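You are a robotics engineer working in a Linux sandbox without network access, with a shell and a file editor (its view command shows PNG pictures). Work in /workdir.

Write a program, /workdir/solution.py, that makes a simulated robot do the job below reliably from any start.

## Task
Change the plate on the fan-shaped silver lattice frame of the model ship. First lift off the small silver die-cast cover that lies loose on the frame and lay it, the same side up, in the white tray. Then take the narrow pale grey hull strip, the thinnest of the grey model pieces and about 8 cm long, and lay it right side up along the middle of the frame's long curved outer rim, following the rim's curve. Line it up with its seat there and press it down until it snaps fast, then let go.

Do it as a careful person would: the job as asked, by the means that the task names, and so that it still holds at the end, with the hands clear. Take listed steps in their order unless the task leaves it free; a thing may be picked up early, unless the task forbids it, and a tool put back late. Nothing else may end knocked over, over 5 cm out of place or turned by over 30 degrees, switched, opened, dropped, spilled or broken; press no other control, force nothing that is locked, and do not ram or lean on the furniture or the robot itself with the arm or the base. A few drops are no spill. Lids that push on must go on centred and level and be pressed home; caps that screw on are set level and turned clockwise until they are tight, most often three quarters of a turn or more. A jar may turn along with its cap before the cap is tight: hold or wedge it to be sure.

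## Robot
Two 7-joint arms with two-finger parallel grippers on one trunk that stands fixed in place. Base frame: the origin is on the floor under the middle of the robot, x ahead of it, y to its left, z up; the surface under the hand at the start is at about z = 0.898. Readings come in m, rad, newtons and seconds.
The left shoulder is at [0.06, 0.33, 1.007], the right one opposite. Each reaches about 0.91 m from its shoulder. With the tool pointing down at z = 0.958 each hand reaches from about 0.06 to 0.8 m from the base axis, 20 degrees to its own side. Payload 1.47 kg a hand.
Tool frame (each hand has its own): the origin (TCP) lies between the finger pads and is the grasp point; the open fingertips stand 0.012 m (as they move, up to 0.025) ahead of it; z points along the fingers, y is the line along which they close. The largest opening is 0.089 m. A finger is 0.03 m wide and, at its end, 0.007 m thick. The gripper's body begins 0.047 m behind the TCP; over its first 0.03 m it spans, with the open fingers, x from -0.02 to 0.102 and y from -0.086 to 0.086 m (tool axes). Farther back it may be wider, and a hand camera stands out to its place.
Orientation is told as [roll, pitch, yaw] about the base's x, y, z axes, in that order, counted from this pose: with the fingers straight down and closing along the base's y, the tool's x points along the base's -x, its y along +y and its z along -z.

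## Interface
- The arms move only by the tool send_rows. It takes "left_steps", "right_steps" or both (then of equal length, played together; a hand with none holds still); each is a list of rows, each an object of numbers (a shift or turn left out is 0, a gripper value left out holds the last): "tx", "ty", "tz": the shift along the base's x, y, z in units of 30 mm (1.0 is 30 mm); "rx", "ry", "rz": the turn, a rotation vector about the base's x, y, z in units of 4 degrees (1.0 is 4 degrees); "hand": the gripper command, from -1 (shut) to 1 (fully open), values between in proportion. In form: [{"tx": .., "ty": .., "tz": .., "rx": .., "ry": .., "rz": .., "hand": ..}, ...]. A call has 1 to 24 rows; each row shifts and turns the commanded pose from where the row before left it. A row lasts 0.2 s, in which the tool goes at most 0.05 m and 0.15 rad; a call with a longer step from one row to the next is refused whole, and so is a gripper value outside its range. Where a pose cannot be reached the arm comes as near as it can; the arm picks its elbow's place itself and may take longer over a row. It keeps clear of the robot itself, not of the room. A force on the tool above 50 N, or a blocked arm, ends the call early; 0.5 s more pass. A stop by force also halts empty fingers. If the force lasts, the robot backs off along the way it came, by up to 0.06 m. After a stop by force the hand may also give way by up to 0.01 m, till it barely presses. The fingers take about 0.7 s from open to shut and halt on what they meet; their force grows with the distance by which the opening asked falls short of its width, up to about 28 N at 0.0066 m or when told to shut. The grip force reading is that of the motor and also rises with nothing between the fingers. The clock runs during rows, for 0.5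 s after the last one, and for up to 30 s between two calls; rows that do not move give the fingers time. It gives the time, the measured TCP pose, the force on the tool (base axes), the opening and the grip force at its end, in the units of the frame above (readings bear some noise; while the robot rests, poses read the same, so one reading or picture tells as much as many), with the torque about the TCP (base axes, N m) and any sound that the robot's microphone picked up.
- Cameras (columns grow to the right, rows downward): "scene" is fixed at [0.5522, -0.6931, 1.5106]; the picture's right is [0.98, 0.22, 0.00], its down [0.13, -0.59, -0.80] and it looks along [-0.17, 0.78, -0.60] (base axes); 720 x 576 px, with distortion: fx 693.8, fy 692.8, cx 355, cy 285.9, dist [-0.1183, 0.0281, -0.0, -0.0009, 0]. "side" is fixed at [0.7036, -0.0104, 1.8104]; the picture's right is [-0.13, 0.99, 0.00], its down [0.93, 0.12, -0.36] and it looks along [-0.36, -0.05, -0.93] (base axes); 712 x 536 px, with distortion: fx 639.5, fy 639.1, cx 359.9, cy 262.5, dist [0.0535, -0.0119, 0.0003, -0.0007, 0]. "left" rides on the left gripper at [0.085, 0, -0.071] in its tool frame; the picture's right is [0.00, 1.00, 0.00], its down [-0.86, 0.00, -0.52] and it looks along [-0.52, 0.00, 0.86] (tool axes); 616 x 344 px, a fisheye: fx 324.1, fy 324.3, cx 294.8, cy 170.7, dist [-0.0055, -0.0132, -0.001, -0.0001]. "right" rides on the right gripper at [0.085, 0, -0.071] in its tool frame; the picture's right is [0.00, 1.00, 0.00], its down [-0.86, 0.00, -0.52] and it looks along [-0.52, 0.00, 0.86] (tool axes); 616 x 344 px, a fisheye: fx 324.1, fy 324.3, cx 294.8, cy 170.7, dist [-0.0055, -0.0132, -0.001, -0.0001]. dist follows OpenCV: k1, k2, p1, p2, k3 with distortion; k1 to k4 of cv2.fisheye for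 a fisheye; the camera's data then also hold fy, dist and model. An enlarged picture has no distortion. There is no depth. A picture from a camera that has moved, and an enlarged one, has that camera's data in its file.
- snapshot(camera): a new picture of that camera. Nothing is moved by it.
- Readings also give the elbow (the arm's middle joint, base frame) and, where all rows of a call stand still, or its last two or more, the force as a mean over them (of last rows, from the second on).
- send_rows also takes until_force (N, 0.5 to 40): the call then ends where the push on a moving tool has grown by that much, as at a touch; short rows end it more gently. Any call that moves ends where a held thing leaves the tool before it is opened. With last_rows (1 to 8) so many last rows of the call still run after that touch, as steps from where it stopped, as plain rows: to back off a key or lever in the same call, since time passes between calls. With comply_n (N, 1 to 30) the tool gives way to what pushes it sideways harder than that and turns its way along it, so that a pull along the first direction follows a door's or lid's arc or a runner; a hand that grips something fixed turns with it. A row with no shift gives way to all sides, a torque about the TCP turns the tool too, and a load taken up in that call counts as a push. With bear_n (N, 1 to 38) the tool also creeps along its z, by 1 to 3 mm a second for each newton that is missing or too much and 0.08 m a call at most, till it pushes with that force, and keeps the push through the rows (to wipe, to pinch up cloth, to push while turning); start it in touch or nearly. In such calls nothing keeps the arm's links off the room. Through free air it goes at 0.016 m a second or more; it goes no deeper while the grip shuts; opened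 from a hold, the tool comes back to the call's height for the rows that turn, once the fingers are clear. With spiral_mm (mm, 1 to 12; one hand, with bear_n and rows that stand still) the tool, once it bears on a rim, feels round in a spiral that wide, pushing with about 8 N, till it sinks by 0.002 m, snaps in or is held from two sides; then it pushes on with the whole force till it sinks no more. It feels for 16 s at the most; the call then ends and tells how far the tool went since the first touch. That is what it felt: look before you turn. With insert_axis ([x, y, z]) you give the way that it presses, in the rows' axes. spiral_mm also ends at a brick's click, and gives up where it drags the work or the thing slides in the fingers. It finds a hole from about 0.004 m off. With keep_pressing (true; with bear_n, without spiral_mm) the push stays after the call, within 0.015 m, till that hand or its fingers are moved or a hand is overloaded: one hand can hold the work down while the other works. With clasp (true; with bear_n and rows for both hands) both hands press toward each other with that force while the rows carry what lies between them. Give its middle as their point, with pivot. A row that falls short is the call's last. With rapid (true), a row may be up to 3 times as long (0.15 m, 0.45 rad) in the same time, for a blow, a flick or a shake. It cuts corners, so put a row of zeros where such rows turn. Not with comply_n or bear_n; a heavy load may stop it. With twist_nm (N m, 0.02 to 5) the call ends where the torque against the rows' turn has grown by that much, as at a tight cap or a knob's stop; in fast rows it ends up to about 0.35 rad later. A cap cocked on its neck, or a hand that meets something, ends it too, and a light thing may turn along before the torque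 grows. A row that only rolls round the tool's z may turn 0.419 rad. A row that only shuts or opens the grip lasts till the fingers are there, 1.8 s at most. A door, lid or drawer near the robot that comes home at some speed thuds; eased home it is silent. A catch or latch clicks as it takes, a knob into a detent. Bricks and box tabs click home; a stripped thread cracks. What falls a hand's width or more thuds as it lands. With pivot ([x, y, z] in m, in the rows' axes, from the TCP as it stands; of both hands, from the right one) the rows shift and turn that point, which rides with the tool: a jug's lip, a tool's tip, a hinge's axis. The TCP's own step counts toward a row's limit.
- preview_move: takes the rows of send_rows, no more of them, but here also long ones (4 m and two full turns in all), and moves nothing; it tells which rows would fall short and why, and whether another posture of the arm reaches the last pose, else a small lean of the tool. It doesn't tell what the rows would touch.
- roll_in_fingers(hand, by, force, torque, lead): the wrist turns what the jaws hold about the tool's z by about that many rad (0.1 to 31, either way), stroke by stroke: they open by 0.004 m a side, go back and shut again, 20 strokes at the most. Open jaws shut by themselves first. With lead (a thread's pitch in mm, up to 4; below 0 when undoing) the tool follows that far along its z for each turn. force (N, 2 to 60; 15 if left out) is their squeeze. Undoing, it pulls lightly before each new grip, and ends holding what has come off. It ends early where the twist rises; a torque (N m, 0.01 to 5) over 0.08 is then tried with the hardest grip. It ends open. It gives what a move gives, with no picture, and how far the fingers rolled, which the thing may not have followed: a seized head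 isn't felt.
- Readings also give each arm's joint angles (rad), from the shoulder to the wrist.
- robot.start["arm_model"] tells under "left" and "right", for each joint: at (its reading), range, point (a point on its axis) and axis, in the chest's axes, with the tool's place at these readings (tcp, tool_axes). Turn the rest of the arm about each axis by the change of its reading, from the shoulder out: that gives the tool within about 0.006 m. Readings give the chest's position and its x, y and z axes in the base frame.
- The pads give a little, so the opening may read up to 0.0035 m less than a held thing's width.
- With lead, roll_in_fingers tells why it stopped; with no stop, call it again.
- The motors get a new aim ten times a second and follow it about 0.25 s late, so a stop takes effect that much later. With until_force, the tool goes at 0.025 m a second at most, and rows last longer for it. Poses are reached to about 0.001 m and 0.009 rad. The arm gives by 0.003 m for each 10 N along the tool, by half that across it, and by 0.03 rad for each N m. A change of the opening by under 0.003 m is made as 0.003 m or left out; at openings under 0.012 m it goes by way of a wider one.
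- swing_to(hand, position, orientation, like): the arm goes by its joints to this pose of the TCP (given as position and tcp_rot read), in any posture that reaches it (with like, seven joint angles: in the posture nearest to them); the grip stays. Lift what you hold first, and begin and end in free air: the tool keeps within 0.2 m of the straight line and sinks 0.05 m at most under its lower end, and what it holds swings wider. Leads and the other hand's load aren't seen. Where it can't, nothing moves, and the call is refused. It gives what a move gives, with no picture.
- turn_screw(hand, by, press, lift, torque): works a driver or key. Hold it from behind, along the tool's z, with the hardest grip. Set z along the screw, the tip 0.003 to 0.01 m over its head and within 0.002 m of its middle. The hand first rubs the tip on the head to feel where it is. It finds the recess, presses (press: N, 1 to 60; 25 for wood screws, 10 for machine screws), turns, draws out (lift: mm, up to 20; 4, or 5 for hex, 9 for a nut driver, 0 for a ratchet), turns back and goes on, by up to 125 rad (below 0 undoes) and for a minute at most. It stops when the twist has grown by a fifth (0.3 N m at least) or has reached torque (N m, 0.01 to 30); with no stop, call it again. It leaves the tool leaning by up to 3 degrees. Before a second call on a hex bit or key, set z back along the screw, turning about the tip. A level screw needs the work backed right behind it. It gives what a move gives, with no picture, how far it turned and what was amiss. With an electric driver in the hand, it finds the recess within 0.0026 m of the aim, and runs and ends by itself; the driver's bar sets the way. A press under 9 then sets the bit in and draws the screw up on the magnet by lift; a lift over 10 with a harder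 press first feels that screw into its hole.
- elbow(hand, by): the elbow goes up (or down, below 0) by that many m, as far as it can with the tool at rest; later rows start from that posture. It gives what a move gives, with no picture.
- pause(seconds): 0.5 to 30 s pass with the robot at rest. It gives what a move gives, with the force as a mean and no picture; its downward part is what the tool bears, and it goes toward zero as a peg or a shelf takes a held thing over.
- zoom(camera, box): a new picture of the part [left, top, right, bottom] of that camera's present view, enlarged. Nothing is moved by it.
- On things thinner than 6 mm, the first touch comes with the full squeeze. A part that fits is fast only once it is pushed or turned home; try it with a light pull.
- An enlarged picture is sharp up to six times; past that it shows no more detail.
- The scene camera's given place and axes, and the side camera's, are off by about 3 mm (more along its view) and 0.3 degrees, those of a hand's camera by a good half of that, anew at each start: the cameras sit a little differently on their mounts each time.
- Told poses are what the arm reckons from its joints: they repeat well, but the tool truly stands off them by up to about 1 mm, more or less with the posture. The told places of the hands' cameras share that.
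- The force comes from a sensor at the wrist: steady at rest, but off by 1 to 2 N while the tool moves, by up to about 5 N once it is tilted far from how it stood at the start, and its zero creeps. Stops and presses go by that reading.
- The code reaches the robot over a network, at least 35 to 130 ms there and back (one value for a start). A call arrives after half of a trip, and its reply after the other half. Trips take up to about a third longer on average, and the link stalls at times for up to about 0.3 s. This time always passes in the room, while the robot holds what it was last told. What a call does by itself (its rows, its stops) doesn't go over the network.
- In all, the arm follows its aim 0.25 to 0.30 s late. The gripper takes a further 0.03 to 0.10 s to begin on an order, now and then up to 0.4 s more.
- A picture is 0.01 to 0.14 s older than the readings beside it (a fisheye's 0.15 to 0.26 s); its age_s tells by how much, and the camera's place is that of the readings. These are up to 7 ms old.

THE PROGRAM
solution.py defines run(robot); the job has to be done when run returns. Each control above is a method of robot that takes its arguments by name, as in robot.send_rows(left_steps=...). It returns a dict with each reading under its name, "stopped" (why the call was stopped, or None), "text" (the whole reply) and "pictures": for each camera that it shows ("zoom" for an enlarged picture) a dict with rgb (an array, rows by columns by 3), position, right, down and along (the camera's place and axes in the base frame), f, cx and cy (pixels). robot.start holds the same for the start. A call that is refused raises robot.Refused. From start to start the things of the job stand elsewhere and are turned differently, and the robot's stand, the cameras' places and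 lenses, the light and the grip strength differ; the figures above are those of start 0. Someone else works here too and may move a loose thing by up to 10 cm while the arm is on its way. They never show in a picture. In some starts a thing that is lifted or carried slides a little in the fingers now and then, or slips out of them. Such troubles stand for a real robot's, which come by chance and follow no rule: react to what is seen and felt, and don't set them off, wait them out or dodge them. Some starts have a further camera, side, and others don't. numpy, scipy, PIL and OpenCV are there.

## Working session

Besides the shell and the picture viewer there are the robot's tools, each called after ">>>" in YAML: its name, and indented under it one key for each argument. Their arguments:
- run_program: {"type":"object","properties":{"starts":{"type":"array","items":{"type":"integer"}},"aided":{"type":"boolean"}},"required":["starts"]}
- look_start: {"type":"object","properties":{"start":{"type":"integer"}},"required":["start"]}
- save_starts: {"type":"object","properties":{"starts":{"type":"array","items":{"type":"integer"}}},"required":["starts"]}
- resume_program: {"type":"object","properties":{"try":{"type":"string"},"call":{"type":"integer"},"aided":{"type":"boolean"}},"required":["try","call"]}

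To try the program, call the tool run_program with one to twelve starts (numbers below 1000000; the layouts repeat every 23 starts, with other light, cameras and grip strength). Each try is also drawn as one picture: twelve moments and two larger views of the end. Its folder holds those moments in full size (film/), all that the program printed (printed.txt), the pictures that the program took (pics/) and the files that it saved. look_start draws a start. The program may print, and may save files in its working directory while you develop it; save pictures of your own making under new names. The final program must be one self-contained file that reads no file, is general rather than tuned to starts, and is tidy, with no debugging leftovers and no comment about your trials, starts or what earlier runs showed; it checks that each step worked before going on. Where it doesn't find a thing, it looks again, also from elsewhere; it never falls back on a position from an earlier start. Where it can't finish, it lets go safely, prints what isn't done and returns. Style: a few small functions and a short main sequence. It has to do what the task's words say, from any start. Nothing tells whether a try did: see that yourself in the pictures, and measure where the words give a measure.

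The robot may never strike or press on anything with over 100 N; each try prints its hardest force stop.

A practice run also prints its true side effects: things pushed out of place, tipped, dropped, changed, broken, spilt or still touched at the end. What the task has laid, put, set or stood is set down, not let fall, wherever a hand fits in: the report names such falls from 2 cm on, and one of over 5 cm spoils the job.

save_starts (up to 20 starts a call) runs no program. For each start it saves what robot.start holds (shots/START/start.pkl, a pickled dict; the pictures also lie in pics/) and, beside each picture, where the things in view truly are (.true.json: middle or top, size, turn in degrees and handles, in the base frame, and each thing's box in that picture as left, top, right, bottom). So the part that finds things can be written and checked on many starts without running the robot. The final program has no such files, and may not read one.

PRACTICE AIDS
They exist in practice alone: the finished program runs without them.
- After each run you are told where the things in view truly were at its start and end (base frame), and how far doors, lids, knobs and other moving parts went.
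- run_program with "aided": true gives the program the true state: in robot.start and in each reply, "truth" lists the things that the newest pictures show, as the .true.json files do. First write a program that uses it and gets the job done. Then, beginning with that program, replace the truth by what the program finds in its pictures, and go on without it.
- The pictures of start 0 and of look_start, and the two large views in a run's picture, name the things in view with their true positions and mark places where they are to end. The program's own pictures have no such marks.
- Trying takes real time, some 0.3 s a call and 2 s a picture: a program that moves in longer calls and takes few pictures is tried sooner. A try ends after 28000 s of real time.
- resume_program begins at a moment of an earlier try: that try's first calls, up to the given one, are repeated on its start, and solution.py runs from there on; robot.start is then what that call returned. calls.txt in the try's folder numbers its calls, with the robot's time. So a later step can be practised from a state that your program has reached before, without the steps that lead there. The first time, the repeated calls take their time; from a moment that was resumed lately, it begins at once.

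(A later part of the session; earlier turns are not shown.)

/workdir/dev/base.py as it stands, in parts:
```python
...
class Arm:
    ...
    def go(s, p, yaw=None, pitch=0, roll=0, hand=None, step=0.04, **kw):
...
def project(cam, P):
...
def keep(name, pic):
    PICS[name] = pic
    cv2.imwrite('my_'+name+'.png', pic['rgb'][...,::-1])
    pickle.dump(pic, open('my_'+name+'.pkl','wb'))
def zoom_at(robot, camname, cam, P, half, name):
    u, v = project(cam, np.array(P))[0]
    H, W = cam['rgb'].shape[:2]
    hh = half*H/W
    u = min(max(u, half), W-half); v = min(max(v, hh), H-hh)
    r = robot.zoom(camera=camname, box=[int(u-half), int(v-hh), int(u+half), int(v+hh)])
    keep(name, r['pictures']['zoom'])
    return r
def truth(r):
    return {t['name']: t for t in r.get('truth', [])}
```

>>> run_program:
  starts: [0]
  aided: true

```text
start 0: the program ran to its end; ended at 13 s after 27 calls; force stops 0; side effects: none; picture: runs/002_start0/film.png
truly, at the start (base frame, m): die-cast hull cover middle [0.451, -0.101, 0.912], turned -90.0 degrees; parts tray top [0.62, -0.05, 0.903], turned -90.0 degrees; metal ship frame middle [0.42, -0.1, 0.903], turned -90.0 degrees; narrow hull strip middle [0.349, 0.148, 0.899], turned -90.0 degrees; port frame screw middle [0.339, -0.056, 0.913], turned to -0.0 degrees (shut 0.0, open 3240.0); starboard frame screw middle [0.339, -0.144, 0.913], turned to -0.0 degrees (shut 0.0, open 3240.0); tweezers middle [0.596, 0.08, 0.905], turned -21.0 degrees; tweezers leg middle [0.591, 0.088, 0.905], turned to -0.0 degrees (shut 0.0, open 5.0); phone middle [0.595, 0.243, 0.906], turned -96.0 degrees; remote number 9 key middle [0.651, 0.16, 0.917], slid to -0.0 (shut 0.0, open 0.001); remote number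 8 key middle [0.654, 0.17, 0.917], slid to -0.0 (shut 0.0, open 0.001); strip of black tape middle [0.549, -0.211, 0.9], turned -90.0 degrees; remote number 6 key middle [0.661, 0.157, 0.917], slid to -0.0 (shut 0.0, open 0.001); remote number 7 key middle [0.657, 0.181, 0.917], slid to -0.0 (shut 0.0, open 0.001); measuring cup middle [0.664, 0.11, 0.916], turned -90.0 degrees; remote number 5 key middle [0.664, 0.167, 0.917], slid to -0.0 (shut 0.0, open 0.001)
truly, at the end (base frame, m): die-cast hull cover middle [0.451, -0.101, 0.912], turned -90.0 degrees; parts tray top [0.62, -0.05, 0.903], turned -90.0 degrees; metal ship frame middle [0.42, -0.1, 0.903], turned -90.0 degrees; parts tray middle [0.62, -0.05, 0.91], turned -90.0 degrees; strip of black tape middle [0.549, -0.211, 0.9], turned -90.0 degrees; nipper handle middle [0.611, -0.227, 0.904], turned to -0.0 degrees (shut 0.0, open 16.0); large deck panel middle [0.715, -0.184, 0.905], turned -18.0 degrees; sprue nippers middle [0.657, -0.23, 0.904], turned -106.0 degrees; tweezers middle [0.596, 0.08, 0.905], turned -21.0 degrees; tweezers leg middle [0.591, 0.088, 0.905], turned to -0.0 degrees (shut 0.0, open 5.0); small deck panel middle [0.769, -0.049, 0.904], turned -68.0 degrees; screw box middle [0.788, -0.134, 0.908], turned -82.0 degrees; window insert middle [0.767, -0.219, 0.905], turned -53.0 degrees; measuring cup middle [0.664, 0.11, 0.916], turned -90.0 degrees; window insert middle [0.767, -0.231, 0.905], turned -49.0 degrees; window insert middle [0.78, -0.217, 0.905], turned -2.0 degrees
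truly, parts that move: port frame screw turns from 0 (shut) to 3240 (open) degrees: -0 at the start, -0 to -0 on the way, -0 at the end; starboard frame screw turns from 0 (shut) to 3240 (open) degrees: -0 at the start, -0 to -0 on the way, -0 at the end; tweezers leg turns from 0 (shut) to 5 (open) degrees: -0 at the start, -0 to -0 on the way, -0 at the end; remote number 9 key slides from 0 (shut) to 1 (open) mm: -0 at the start, -0 to -0 on the way, -0 at the end; remote number 8 key slides from 0 (shut) to 1 (open) mm: -0 at the start, -0 to -0 on the way, -0 at the end; remote number 6 key slides from 0 (shut) to 1 (open) mm: -0 at the start, -0 to -0 on the way, -0 at the end; remote number 7 key slides from 0 (shut) to 1 (open) mm: -0 at the start, -0 to -0 on the way, -0 at the end; remote number 5 key slides from 0 (shut) to 1 (open) mm: -0 at the start, -0 to -0 on the way, -0 at the end
[{'name': 'die-cast hull cover', 'centre': [0.451, -0.101, 0.912], 'size': [0.088, 0.026, 0.011], 'yaw': -90.0, 'tilt': 0, 'foot_top_z': [0.907, 0.918]}, {'name': 'parts tray', 'top': [0.62, -0.05, 0.903], 'size': [0.144, 0.104], 'yaw': -90.0}, {'name': 'metal ship frame', 'centre': [0.42, -0.1, 0.903], 'size': [0.289, 0.188, 0.012], 'yaw': -90.0, 'tilt': 0, 'foot_top_z': [0.898, 0.909]}, {'name': 'narrow hull strip', 'centre': [0.349, 0.148, 0.899], 'size': [0.074, 0.01, 0.003], 'yaw': -90.0, 'tilt': 0, 'foot_top_z': [0.897, 0.901]}]
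clock: 1.5
left_position: [0.3589, 0.1486, 0.9607]
left_tcp_rot: [-0.001, 0.0, 0.002]
left_contact_force: [-0.2, -0.1, 0.0]
left_ft_torque: [0.01, -0.02, 0.01]
left_opening: 0.0887
left_grip_force: 0.2
left_joint angles: [0.873, -0.419, -0.297, 2.45, -0.133, 1.098, -2.478]
left_elbow: [0.0238, 0.396, 1.2951]
right_position: [0.3608, -0.152, 1.1815]
right_tcp_rot: [0.0, 0.0, 0.0]
right_contact_force: [-0.3, 0.0, 0.0]
right_ft_torque: [0.0, -0.04, 0.0]
right_opening: 0.0887
right_grip_force: 0.1
right_joint angles: [1.183, -0.414, -0.457, 1.77, -0.182, 1.745, -2.412]
right_elbow: [0.0529, -0.408, 1.294]
left joints allow a turn about the tool's z of: [1.396, -6.283]
chest position: [-0.0002, 0.0001, 1.007]
chest axes: [[1.0, 0.0, 0.0001], [0.0, 1.0, -0.0001], [-0.0001, 0.0001, 1.0]]
dict_keys(['stopped', 'text', 'clock', 'left_position', 'left_tcp_rot', 'left_contact_force', 'left_ft_torque', 'left_opening', 'left_grip_force', 'left_joint angles', 'left_elbow', 'right_position', 'right_tcp_rot', 'right_contact_force', 'right_ft_torque', 'right_opening', 'right_grip_force', 'right_joint angles', 'right_elbow', "left joints allow a turn about the tool's z of", 'chest position', 'chest axes', 'truth', 'pictures']) dict_keys([])
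taken
2.40 times; it has an f, cx and cy of its own
{'position': array([0.2738, 0.147 , 1.0316]), 'right': array([-2.4e-03,  1.0e+00,  8.0e-04]), 'down': array([0.8565, 0.0016, 0.5161]), 'along': array([ 0.5161,  0.0019, -0.8565]), 'f': 776.8, 'cx': 304.5, 'cy': 330.7, 'age_s': 0.225, 'rgb': (616, 616, 3)}
```

```bash
cd /workdir; ls runs/002_start0 runs/002_start0/*/ | head -120; cat > mont.py <<'E'
import cv2,sys,numpy as np
out,cols=sys.argv[1],int(sys.argv[2])
ims=[cv2.imread(f) for f in sys.argv[3:]]
H=max(i.shape[0] for i in ims); W=max(i.shape[1] for i in ims)
rows=(len(ims)+cols-1)//cols
M=np.zeros((rows*H,cols*W,3),np.uint8)
for k,i in enumerate(ims):
    y,x=k//cols*H,k%cols*W
    M[y:y+i.shape[0],x:x+i.shape[1]]=i
    cv2.putText(M,sys.argv[3+k][-40:],(x+3,y+14),0,0.45,(0,255,255),1)
cv2.imwrite(out,M)
E
```

```text
runs/002_start0:
calls.txt
film
film.png
my_cover1.pkl
my_cover1.png
my_frame1.pkl
my_frame1.png
my_l1.pkl
my_l1.png
my_l2.pkl
my_l2.png
my_r1.pkl
my_r1.png
my_r2.pkl
my_r2.png
my_r3.pkl
my_r3.png
my_rim1.pkl
my_rim1.png
my_rim2.pkl
my_rim2.png
my_rim3.pkl
my_rim3.png
my_rim4.pkl
my_rim4.png
my_scene_cover.pkl
my_scene_cover.png
my_scene_strip.pkl
my_scene_strip.png
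my_side_cover.pkl
my_side_cover.png
my_side_strip.pkl
my_side_strip.png
my_strip1.pkl
my_strip1.png
my_strip2.pkl
my_strip2.png
my_strip3.pkl
my_strip3.png
my_strip4.pkl
my_strip4.png
pics
printed.txt
solution.py

runs/002_start0/film/:
00_0s.png
01_0s.png
02_6s.png
03_6s.png
04_6s.png
05_11s.png
06_11s.png
07_12s.png
08_12s.png
09_12s.png
10_13s.png
11_13s.png

runs/002_start0/pics/:
000_left.json
000_left.png
000_right.json
000_right.png
000_scene.json
000_scene.png
000_side.json
000_side.png
002_left.json
002_left.png
003_zoom.json
003_zoom.png
004_zoom.json
004_zoom.png
005_zoom.json
005_zoom.png
007_left.json
007_left.png
008_zoom.json
008_zoom.png
012_right.json
012_right.png
013_zoom.json
013_zoom.png
015_right.json
015_right.png
016_zoom.json
016_zoom.png
017_zoom.json
017_zoom.png
018_zoom.json
018_zoom.png
019_zoom.json
019_zoom.png
022_right.json
022_right.png
023_zoom.json
023_zoom.png
024_scene.json
024_scene.png
025_zoom.json
025_zoom.png
026_zoom.json
026_zoom.png
027_side.json
027_side.png
028_zoom.json
028_zoom.png
029_zoom.json
029_zoom.png
```

```bash
cd /workdir/runs/002_start0; python3 ../../mont.py ../../m0.png 3 my_strip1.png my_strip2.png my_strip3.png my_strip4.png my_scene_strip.png my_side_strip.png;  python3 ../../mont.py ../../m1.png 3 my_frame1.png my_rim1.png my_rim2.png my_rim3.png my_rim4.png my_cover1.png
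```

```text
(no output)
```

View /workdir/m0.png

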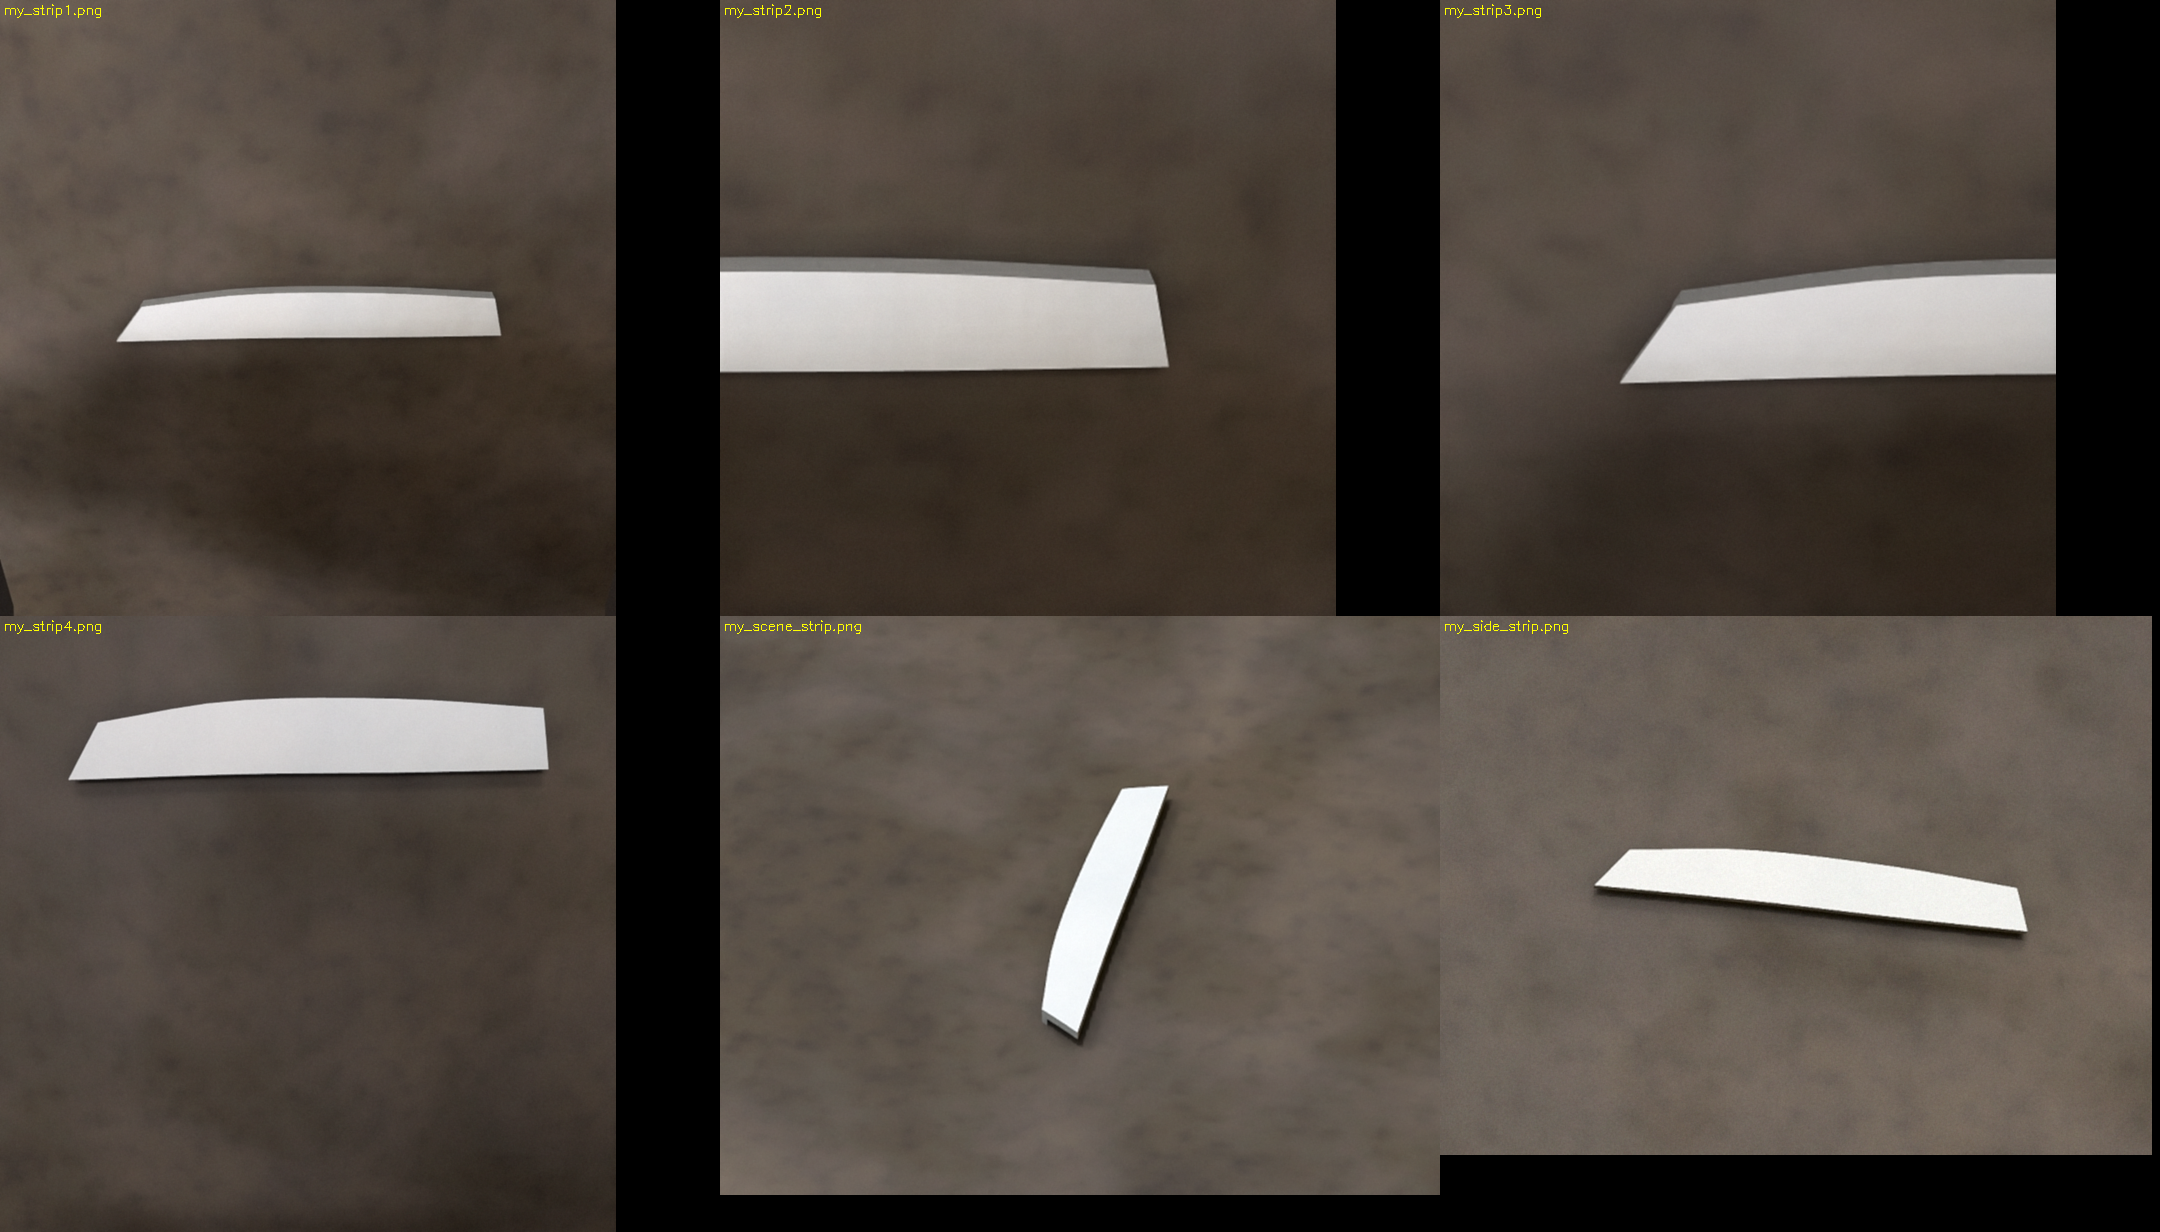

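View /workdir/m1.png

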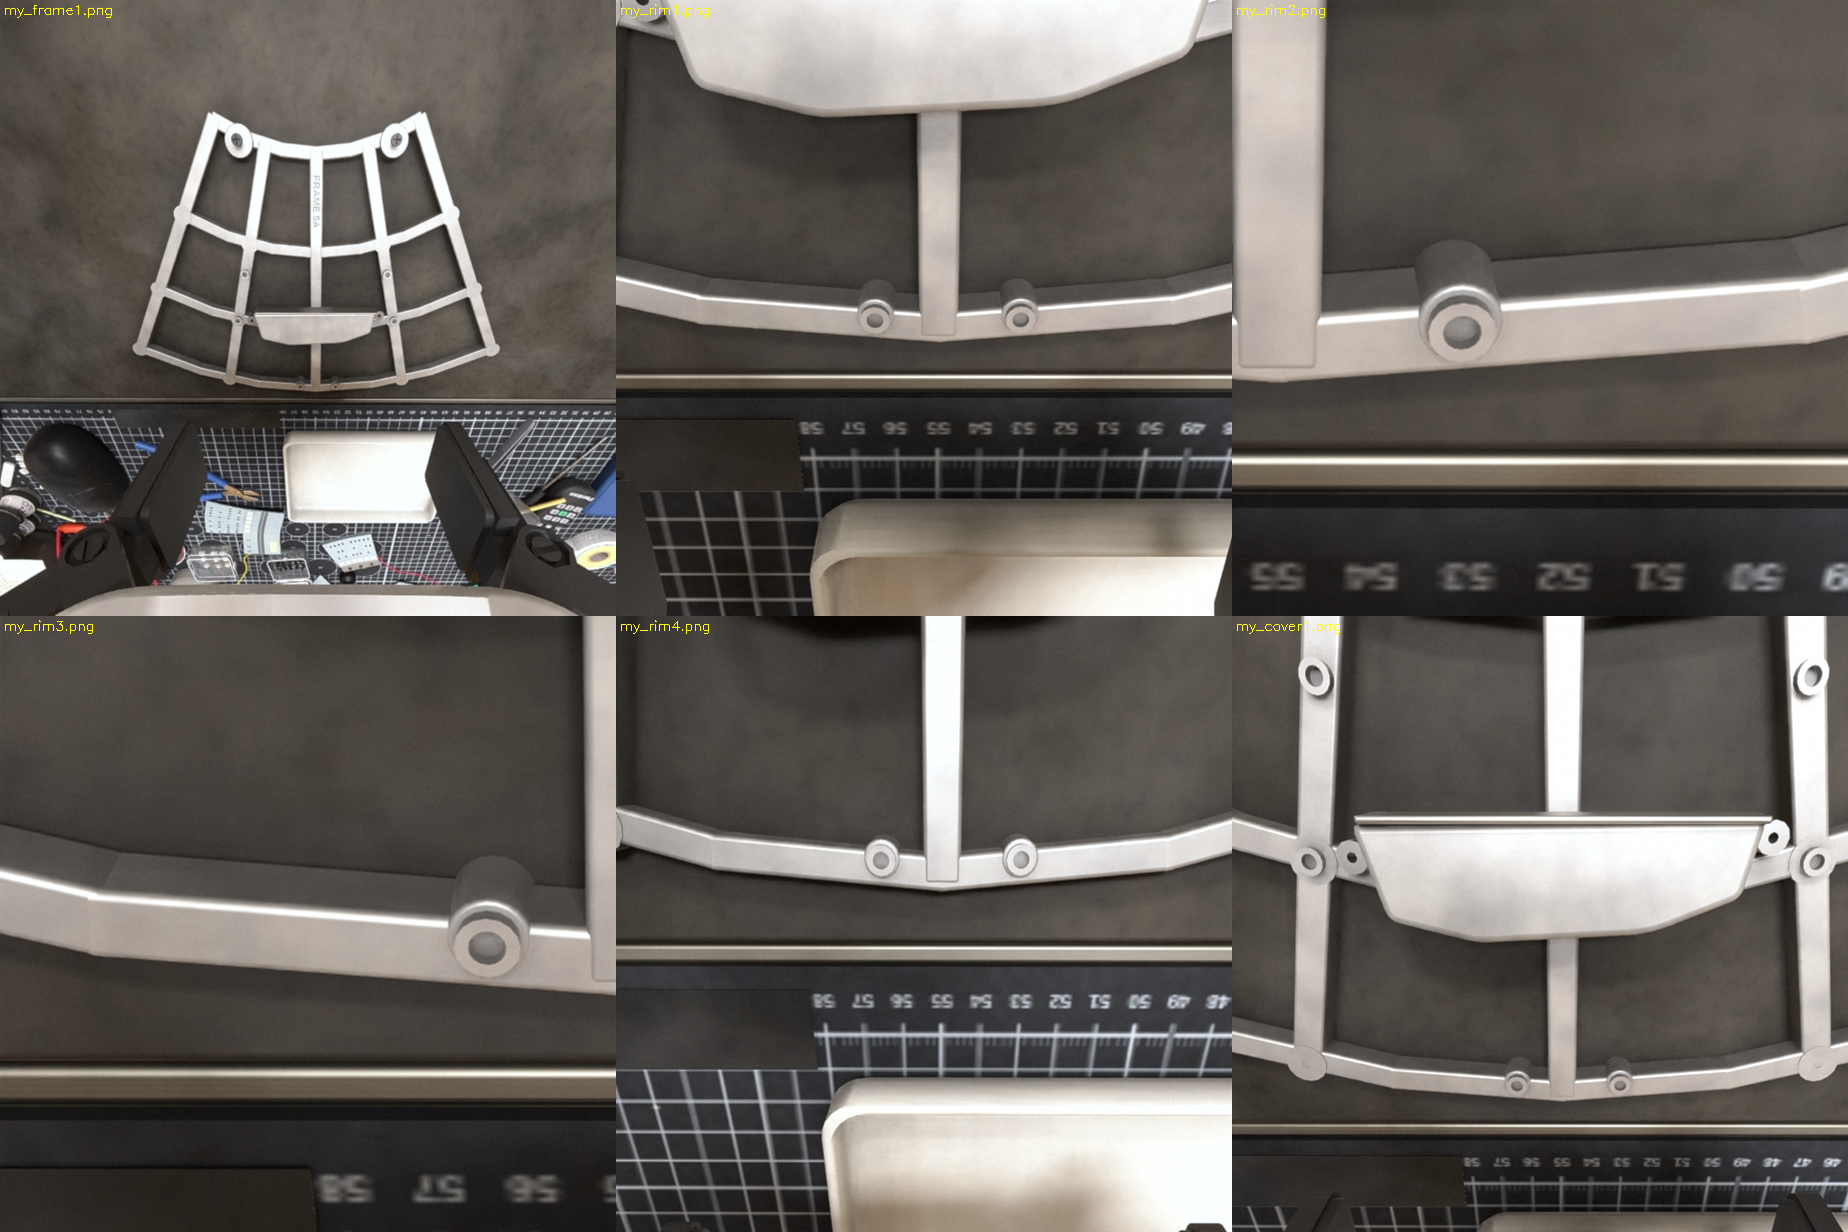

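```bash
cd /workdir; cat > dev/tools.py <<'E'
import sys; sys.path.insert(0,'/workdir/dev')
from base import *
import json
def load(p):
    if p.endswith('.pkl'): return pickle.load(open(p,'rb'))
    c=json.load(open(p.replace('.png','.json')))
    for k in ['position','right','down','along','dist']:
        if k in c: c[k]=np.array(c[k])
    c['rgb']=cv2.imread(p)[...,::-1].copy(); return c
def ortho(cam,c,z,hx,hy,res,grid=0.01,yaw=0):
    xs=np.arange(-hx,hx+res/2,res); ys=np.arange(-hy,hy+res/2,res)
    X,Y=np.meshgrid(xs,ys,indexing='ij')
    cs,sn=np.cos(yaw),np.sin(yaw)
    P=np.stack([c[0]+cs*X-sn*Y,c[1]+sn*X+cs*Y,np.full_like(X,z)],-1)
    uv=project(cam,P).astype(np.float32)
    im=cv2.remap(cam['rgb'],uv[...,0],uv[...,1],cv2.INTER_CUBIC)[...,::-1].copy()
    if grid:
        ov=im.copy()
        for g in np.arange(-30,31)*grid:
            r=int(round((g+hx)/res)); q=int(round((g+hy)/res))
            if 0<=r<len(xs): cv2.line(ov,(0,r),(len(ys),r),(0,255,0),1); cv2.putText(im,'%g'%round(g*1000,1),(2,r-2),0,0.4,(0,255,255),1);cv2.putText(ov,'%g'%round(g*1000,1),(2,r-2),0,0.4,(0,255,255),1)
            if 0<=q<len(ys): cv2.line(ov,(q,0),(q,len(xs)),(0,255,0),1); cv2.putText(im,'%g'%round(g*1000,1),(q+2,12),0,0.4,(0,255,255),1);cv2.putText(ov,'%g'%round(g*1000,1),(q+2,12),0,0.4,(0,255,255),1)
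        im=cv2.addWeighted(im,0.7,ov,0.3,0)
    return im
E
cat > t.py <<'E'
from dev.tools import *
d='runs/002_start0/my_'
a=[ortho(load(d+n+'.pkl'),(0.349,0.148),0.901,0.012,0.05,0.00008,0.005) for n in ['strip1','strip4','side_strip']]
a+=[ortho(load(d+n+'.pkl'),(0.509,-0.1),0.909,0.012,0.05,0.00008,0.005) for n in ['rim1','rim4']]
cv2.imwrite('m0.png',np.vstack(a))
cv2.imwrite('m1.png',ortho(load(d+'frame1.pkl'),(0.42,-0.1),0.907,0.11,0.16,0.00022,0.01))
E
python3 t.py
```

```text
(no output)
```

View /workdir/m0.png

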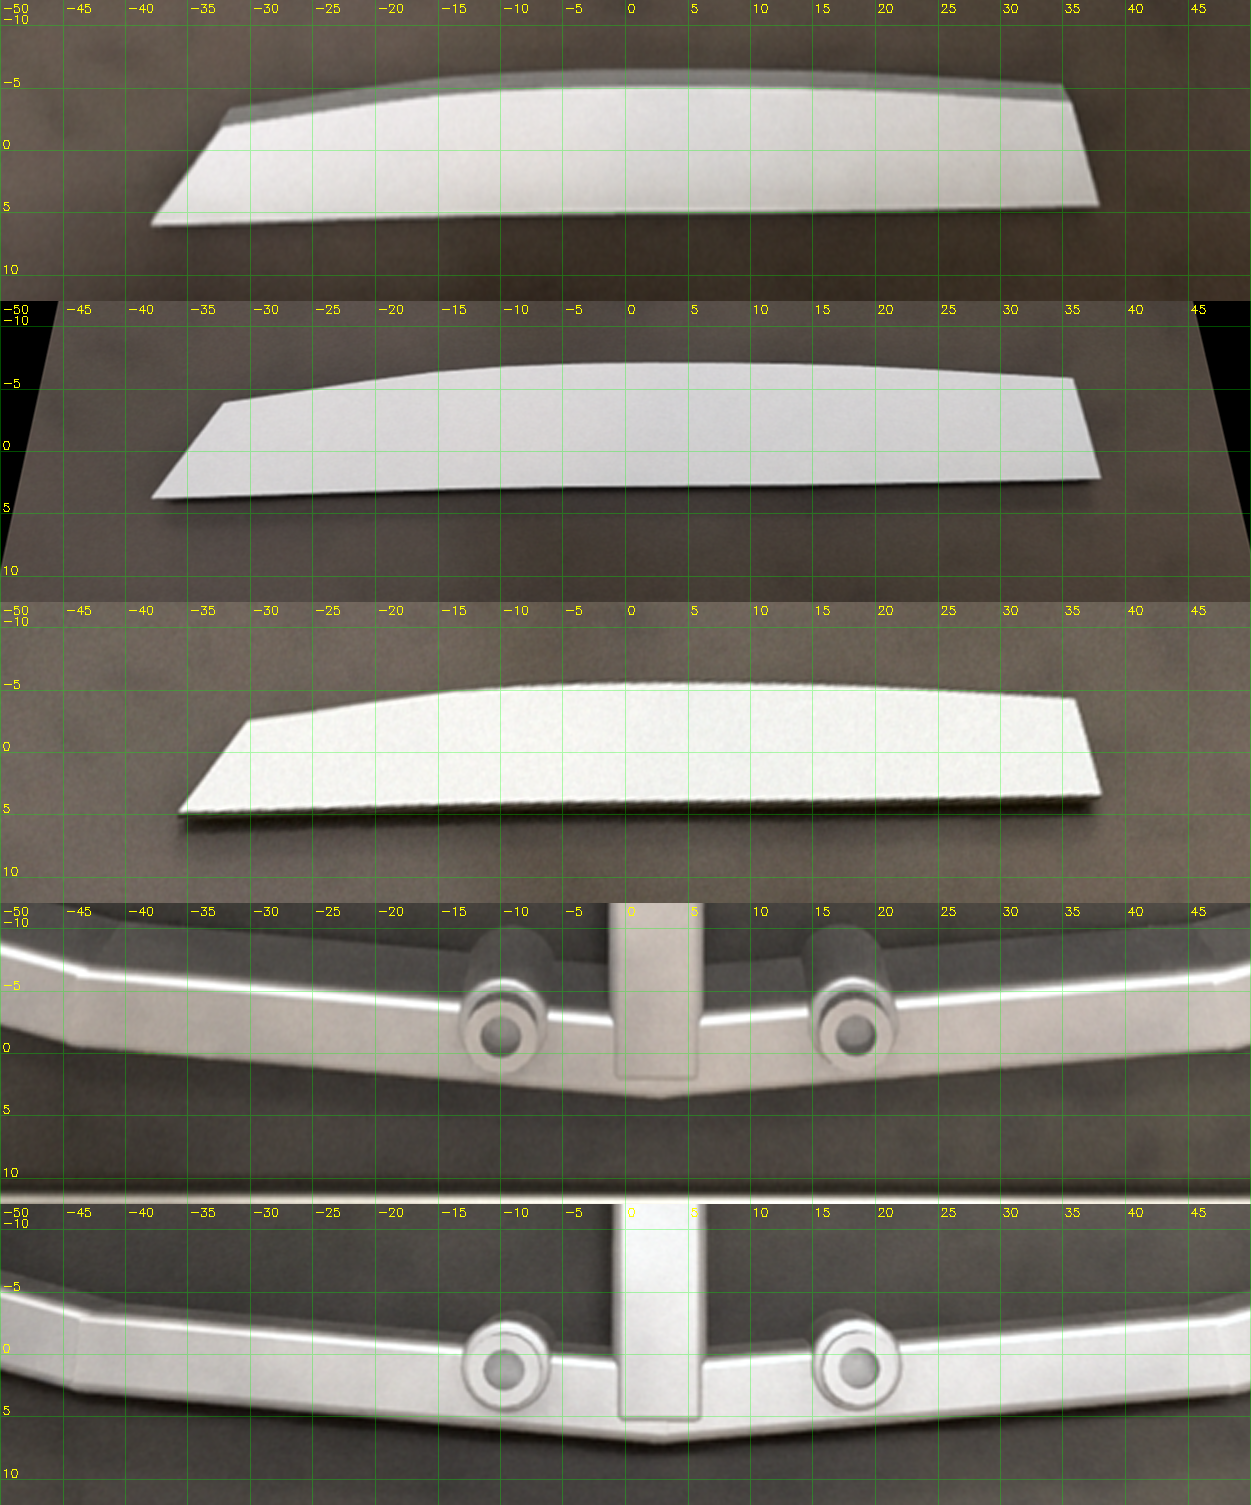

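View /workdir/m1.png

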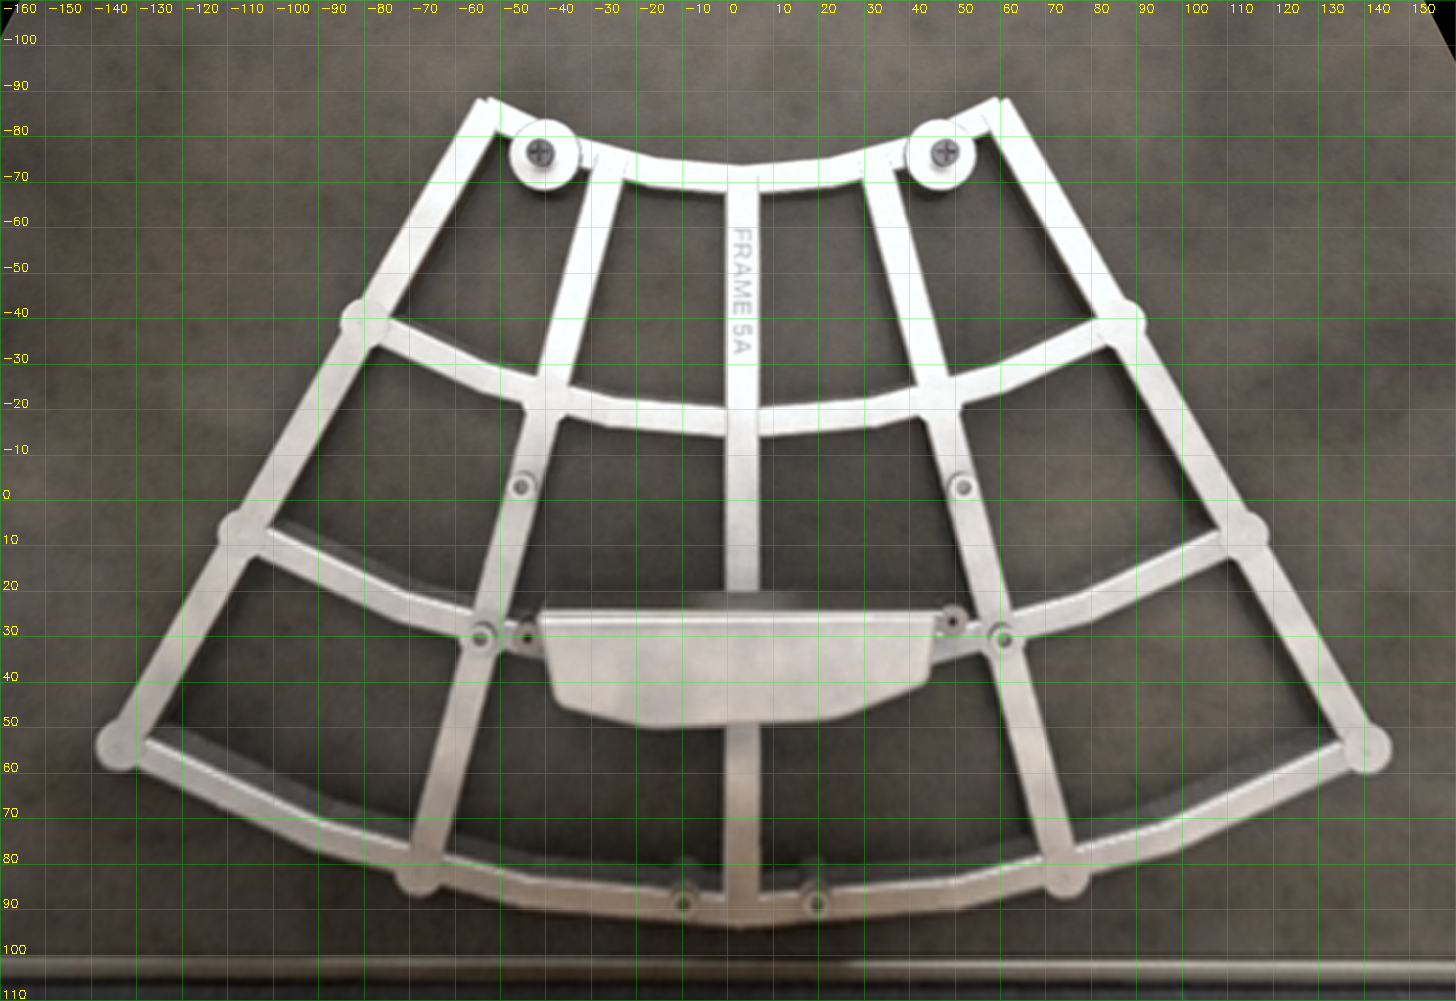

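View /workdir/runs/002_start0/film.png

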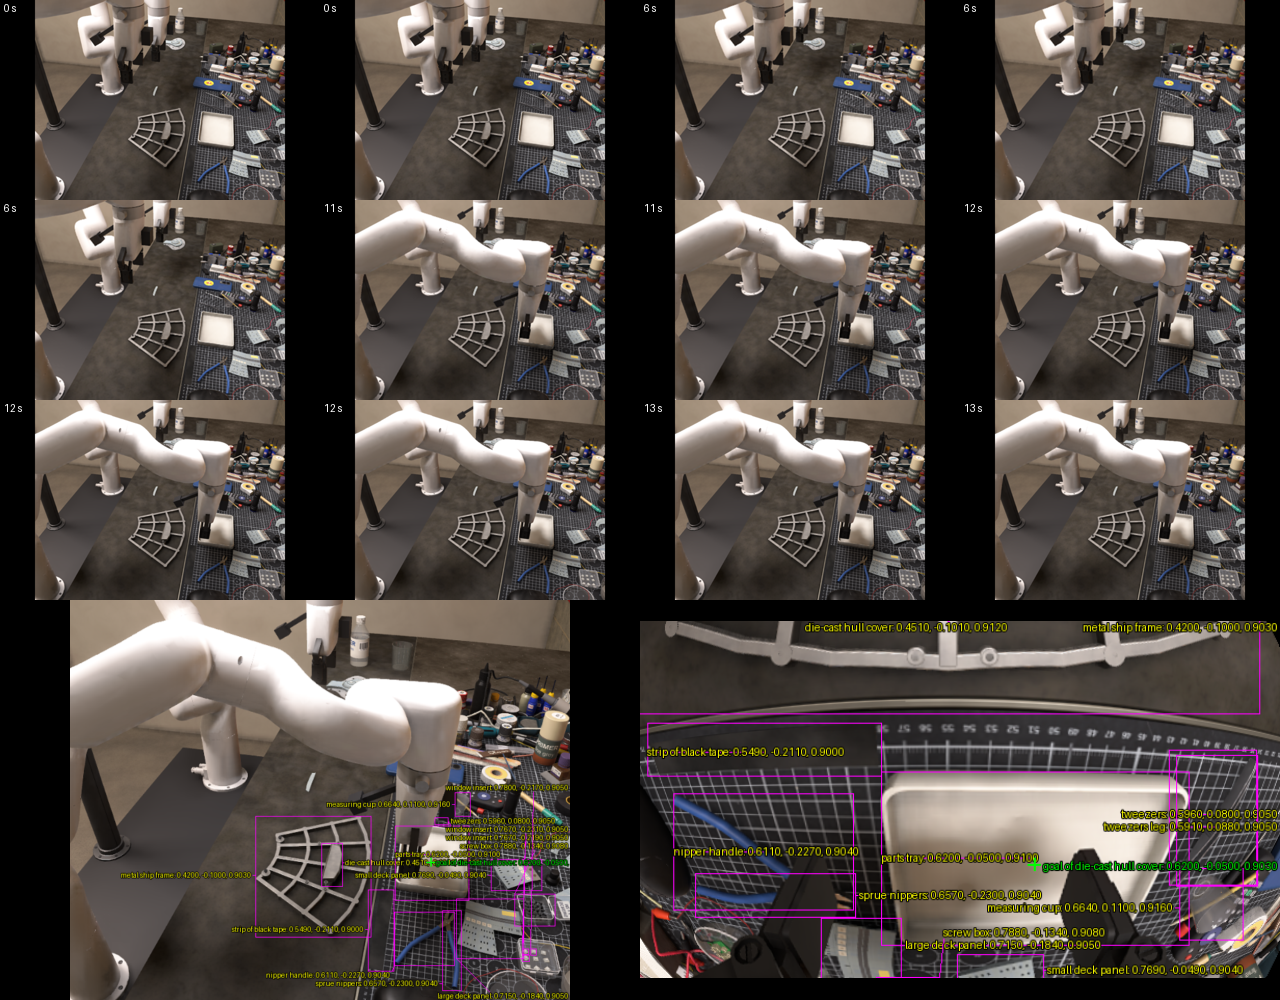

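```bash
cd /workdir; cat >> dev/base.py <<'E'
def brief(r, side, tag=''):
    print(tag, 't', r['clock'], 'p', r[side+'_position'], 'rot', r[side+'_tcp_rot'], 'F', r[side+'_contact_force'], 'T', r[side+'_ft_torque'], 'open', r[side+'_opening'], 'g', r[side+'_grip_force'], 'stop', r['stopped'],
          {k:v for k,v in r.items() if not any(k.endswith(e) for e in ['position','tcp_rot','contact_force','ft_torque','opening','grip_force','angles','elbow','axes','text','clock','stopped','pictures','truth','z of'])})
def cmd(o): return float(np.clip(o/0.0887*2-1,-1,1))
def snap(robot, c, name):
    r = robot.snapshot(camera=c); cam = r['pictures'][c]; keep(name, cam)
    for n,t in truth(r).items():
        if n in ('narrow hull strip','die-cast hull cover','metal ship frame'): print('   ',name,n,t['centre'],t['yaw'],t['tilt'],t['foot_top_z'])
    return cam
E
cat > dev/e2.py <<'E'
def run(robot):
    T = truth(robot.start)
    L, R = Arm(robot,'left'), Arm(robot,'right')
    st = np.array(T['narrow hull strip']['centre']); fr = np.array(T['metal ship frame']['centre']); cv = np.array(T['die-cast hull cover']['centre'])
    brief(L.go([st[0], st[1], 0.96], np.pi/2),'left'); print(L.last['left_joint angles'])
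    cam = snap(robot,'left','l0'); zoom_at(robot,'left',cam,st,120,'l0z')
    # fingertip reach against opening, on the bare table
    L.go([st[0], st[1]+0.08, 0.935], np.pi/2)
    for o in [0.05,0.036,0.026,0.018,0.010,0]:
        L.go([st[0], st[1]+0.08, 0.930], np.pi/2)
        brief(L.rows([{'hand':cmd(o)}]),'left','open %g'%o)
        brief(L.rows([{'tz':-0.001/0.03}]*18, until_force=2),'left','touch')
        brief(L.rows([{}]*2),'left','rest')
    L.go([st[0], st[1]+0.08, 0.94], np.pi/2)
    L.go([st[0], st[1], 0.94], np.pi/2, hand=cmd(0.024))
    brief(L.go([st[0], st[1], 0.928], np.pi/2),'left')
    cam = snap(robot,'left','l1'); zoom_at(robot,'left',cam,st,120,'l1z')
    brief(L.rows([{'tz':-0.001/0.03}]*12, until_force=2),'left','touch')
    brief(L.rows([{'tz':0.001/0.03}]),'left','up')
    brief(L.rows([{'hand':-1}]),'left','shut')
    cam = snap(robot,'left','l2'); zoom_at(robot,'left',cam,st,120,'l2z')
    brief(L.go(L.pos+[0,0,0.03]),'left','lift')
    cam = snap(robot,'left','l3'); zoom_at(robot,'left',cam,L.pos-[0,0,0.023],120,'l3z')
    L.go([0.42,0.12,1.15], np.pi/2)
    brief(L.go([0.42,0.05,1.2], np.pi/2, pitch=1.2),'left'); 
    print(L.last['text'])
    R.go([0.36,-0.2,1.15],0)
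    for c in ['scene','side','right']:
        cam = snap(robot,c,c+'_a')
E
cat dev/base.py dev/e2.py > solution.py
```

```text
(no output)
```

>>> run_program:
  starts: [0]
  aided: true

```text
start 0: the program ran to its end; ended at 53 s after 47 calls; force stops 0; side effects: none; picture: runs/003_start0/film.png
truly, at the start (base frame, m): die-cast hull cover middle [0.451, -0.101, 0.912], turned -90.0 degrees; parts tray top [0.62, -0.05, 0.903], turned -90.0 degrees; metal ship frame middle [0.42, -0.1, 0.903], turned -90.0 degrees; narrow hull strip middle [0.349, 0.148, 0.899], turned -90.0 degrees; port frame screw middle [0.339, -0.056, 0.913], turned to -0.0 degrees (shut 0.0, open 3240.0); starboard frame screw middle [0.339, -0.144, 0.913], turned to -0.0 degrees (shut 0.0, open 3240.0); tweezers middle [0.596, 0.08, 0.905], turned -21.0 degrees; tweezers leg middle [0.591, 0.088, 0.905], turned to -0.0 degrees (shut 0.0, open 5.0); phone middle [0.595, 0.243, 0.906], turned -96.0 degrees; remote number 9 key middle [0.651, 0.16, 0.917], slid to -0.0 (shut 0.0, open 0.001); remote number 8 key middle [0.654, 0.17, 0.917], slid to -0.0 (shut 0.0, open 0.001); strip of black tape middle [0.549, -0.211, 0.9], turned -90.0 degrees; remote number 6 key middle [0.661, 0.157, 0.917], slid to -0.0 (shut 0.0, open 0.001); remote number 7 key middle [0.657, 0.181, 0.917], slid to -0.0 (shut 0.0, open 0.001); measuring cup middle [0.664, 0.11, 0.916], turned -90.0 degrees; remote number 5 key middle [0.664, 0.167, 0.917], slid to -0.0 (shut 0.0, open 0.001)
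truly, at the end (base frame, m): die-cast hull cover middle [0.451, -0.101, 0.912], turned -90.0 degrees; parts tray top [0.62, -0.05, 0.903], turned -90.0 degrees; metal ship frame middle [0.42, -0.1, 0.903], turned -90.0 degrees; starboard frame screw middle [0.339, -0.144, 0.913], turned to -0.0 degrees (shut 0.0, open 3240.0); strip of black tape middle [0.549, -0.211, 0.9], turned -90.0 degrees; narrow hull strip middle [0.346, 0.148, 0.899], turned -84.0 degrees; tweezers middle [0.596, 0.08, 0.905], turned -21.0 degrees; tweezers leg middle [0.591, 0.088, 0.905], turned to -0.0 degrees (shut 0.0, open 5.0); nipper handle middle [0.611, -0.227, 0.904], turned to -0.0 degrees (shut 0.0, open 16.0); computer mouse middle [0.611, -0.337, 0.918], turned -78.0 degrees; parts tray middle [0.62, -0.05, 0.91], turned -90.0 degrees; measuring cup middle [0.664, 0.11, 0.916], turned -90.0 degrees; remote number 9 key middle [0.651, 0.16, 0.917], slid to -0.0 (shut 0.0, open 0.001); remote number 8 key middle [0.654, 0.17, 0.917], slid to -0.0 (shut 0.0, open 0.001); remote number 6 key middle [0.661, 0.157, 0.917], slid to -0.0 (shut 0.0, open 0.001); wooden stick middle [0.673, 0.127, 0.911], turned 141.0 degrees
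truly, parts that move: port frame screw turns from 0 (shut) to 3240 (open) degrees: -0 at the start, -0 to -0 on the way, -0 at the end; starboard frame screw turns from 0 (shut) to 3240 (open) degrees: -0 at the start, -0 to -0 on the way, -0 at the end; tweezers leg turns from 0 (shut) to 5 (open) degrees: -0 at the start, -0 to -0 on the way, -0 at the end; remote number 9 key slides from 0 (shut) to 1 (open) mm: -0 at the start, -0 to -0 on the way, -0 at the end; remote number 8 key slides from 0 (shut) to 1 (open) mm: -0 at the start, -0 to -0 on the way, -0 at the end; remote number 6 key slides from 0 (shut) to 1 (open) mm: -0 at the start, -0 to -0 on the way, -0 at the end; remote number 7 key slides from 0 (shut) to 1 (open) mm: -0 at the start, -0 to -0 on the way, -0 at the end; remote number 5 key slides from 0 (shut) to 1 (open) mm: -0 at the start, -0 to -0 on the way, -0 at the end
8, 1.48], 'right_mean force': [-0.01, 0.42, -0.02]}
    l2 die-cast hull cover [0.451, -0.101, 0.912] -90.0 0 [0.907, 0.918]
    l2 metal ship frame [0.42, -0.1, 0.903] -90.0 0 [0.898, 0.909]
    l2 narrow hull strip [0.349, 0.148, 0.9] -90.0 1 [0.897, 0.902]
STOP stopped in row 1 (left hand): the held thing left the tool; the commanded pose is now the measured one
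lift t 46.8 p [0.3484, 0.1486, 0.9535] rot [-0.005, 0.003, 1.571] F [0.1, 0.1, -0.2] T [-0.02, 0.0, 0.0] open 0.0 g 22.8 stop stopped in row 1 (left hand): the held thing left the tool; the commanded pose is now the measured one {'stopped in row 1 (left hand)': 'the held thing left the tool; the commanded pose is now the measured one'}
    l3 die-cast hull cover [0.451, -0.101, 0.912] -90.0 0 [0.907, 0.918]
    l3 metal ship frame [0.42, -0.1, 0.903] -90.0 0 [0.898, 0.909]
    l3 narrow hull strip [0.346, 0.148, 0.899] -84.0 0 [0.897, 0.901]
 t 51.6 p [0.4201, 0.0496, 1.2003] rot [-0.005, 1.198, 1.565] F [0.2, 0.1, -0.4] T [-0.06, 0.01, -0.03] open 0.0 g 21.9 stop None {}
clock: 51.6
left_position: [0.4201, 0.0496, 1.2003]
left_tcp_rot: [-0.005, 1.198, 1.565]
left_contact_force: [0.2, 0.1, -0.4]
left_ft_torque: [-0.06, 0.01, -0.03]
left_opening: 0.0
left_grip_force: 21.9
left_joint angles: [0.684, -0.426, -0.379, 2.187, 1.098, 1.15, -1.649]
left_elbow: [0.0129, 0.3929, 1.294]
right_position: [0.361, -0.1521, 1.1814]
right_tcp_rot: [0.0, 0.0, 0.0]
right_contact_force: [-0.1, 0.2, 0.2]
right_ft_torque: [-0.02, -0.02, 0.0]
right_opening: 0.0887
right_grip_force: 0.0
right_joint angles: [1.183, -0.414, -0.457, 1.772, -0.182, 1.745, -2.412]
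right_elbow: [0.0529, -0.408, 1.294]
left joints allow a turn about the tool's z of: [1.396, -4.712]
chest position: [-0.0001, -0.0, 1.007]
chest axes: [[1.0, 0.0, 0.0], [0.0, 1.0, 0.0], [0.0, 0.0, 1.0]]
    scene_a die-cast hull cover [0.451, -0.101, 0.912] -90.0 0 [0.907, 0.918]
    scene_a metal ship frame [0.42, -0.1, 0.903] -90.0 0 [0.898, 0.909]
    scene_a narrow hull strip [0.346, 0.148, 0.899] -84.0 0 [0.897, 0.901]
    side_a die-cast hull cover [0.451, -0.101, 0.912] -90.0 0 [0.907, 0.918]
    side_a metal ship frame [0.42, -0.1, 0.903] -90.0 0 [0.898, 0.909]
    side_a narrow hull strip [0.346, 0.148, 0.899] -84.0 0 [0.897, 0.901]
    right_a die-cast hull cover [0.451, -0.101, 0.912] -90.0 0 [0.907, 0.918]
    right_a metal ship frame [0.42, -0.1, 0.903] -90.0 0 [0.898, 0.909]
    right_a narrow hull strip [0.346, 0.148, 0.899] -84.0 0 [0.897, 0.901]
```

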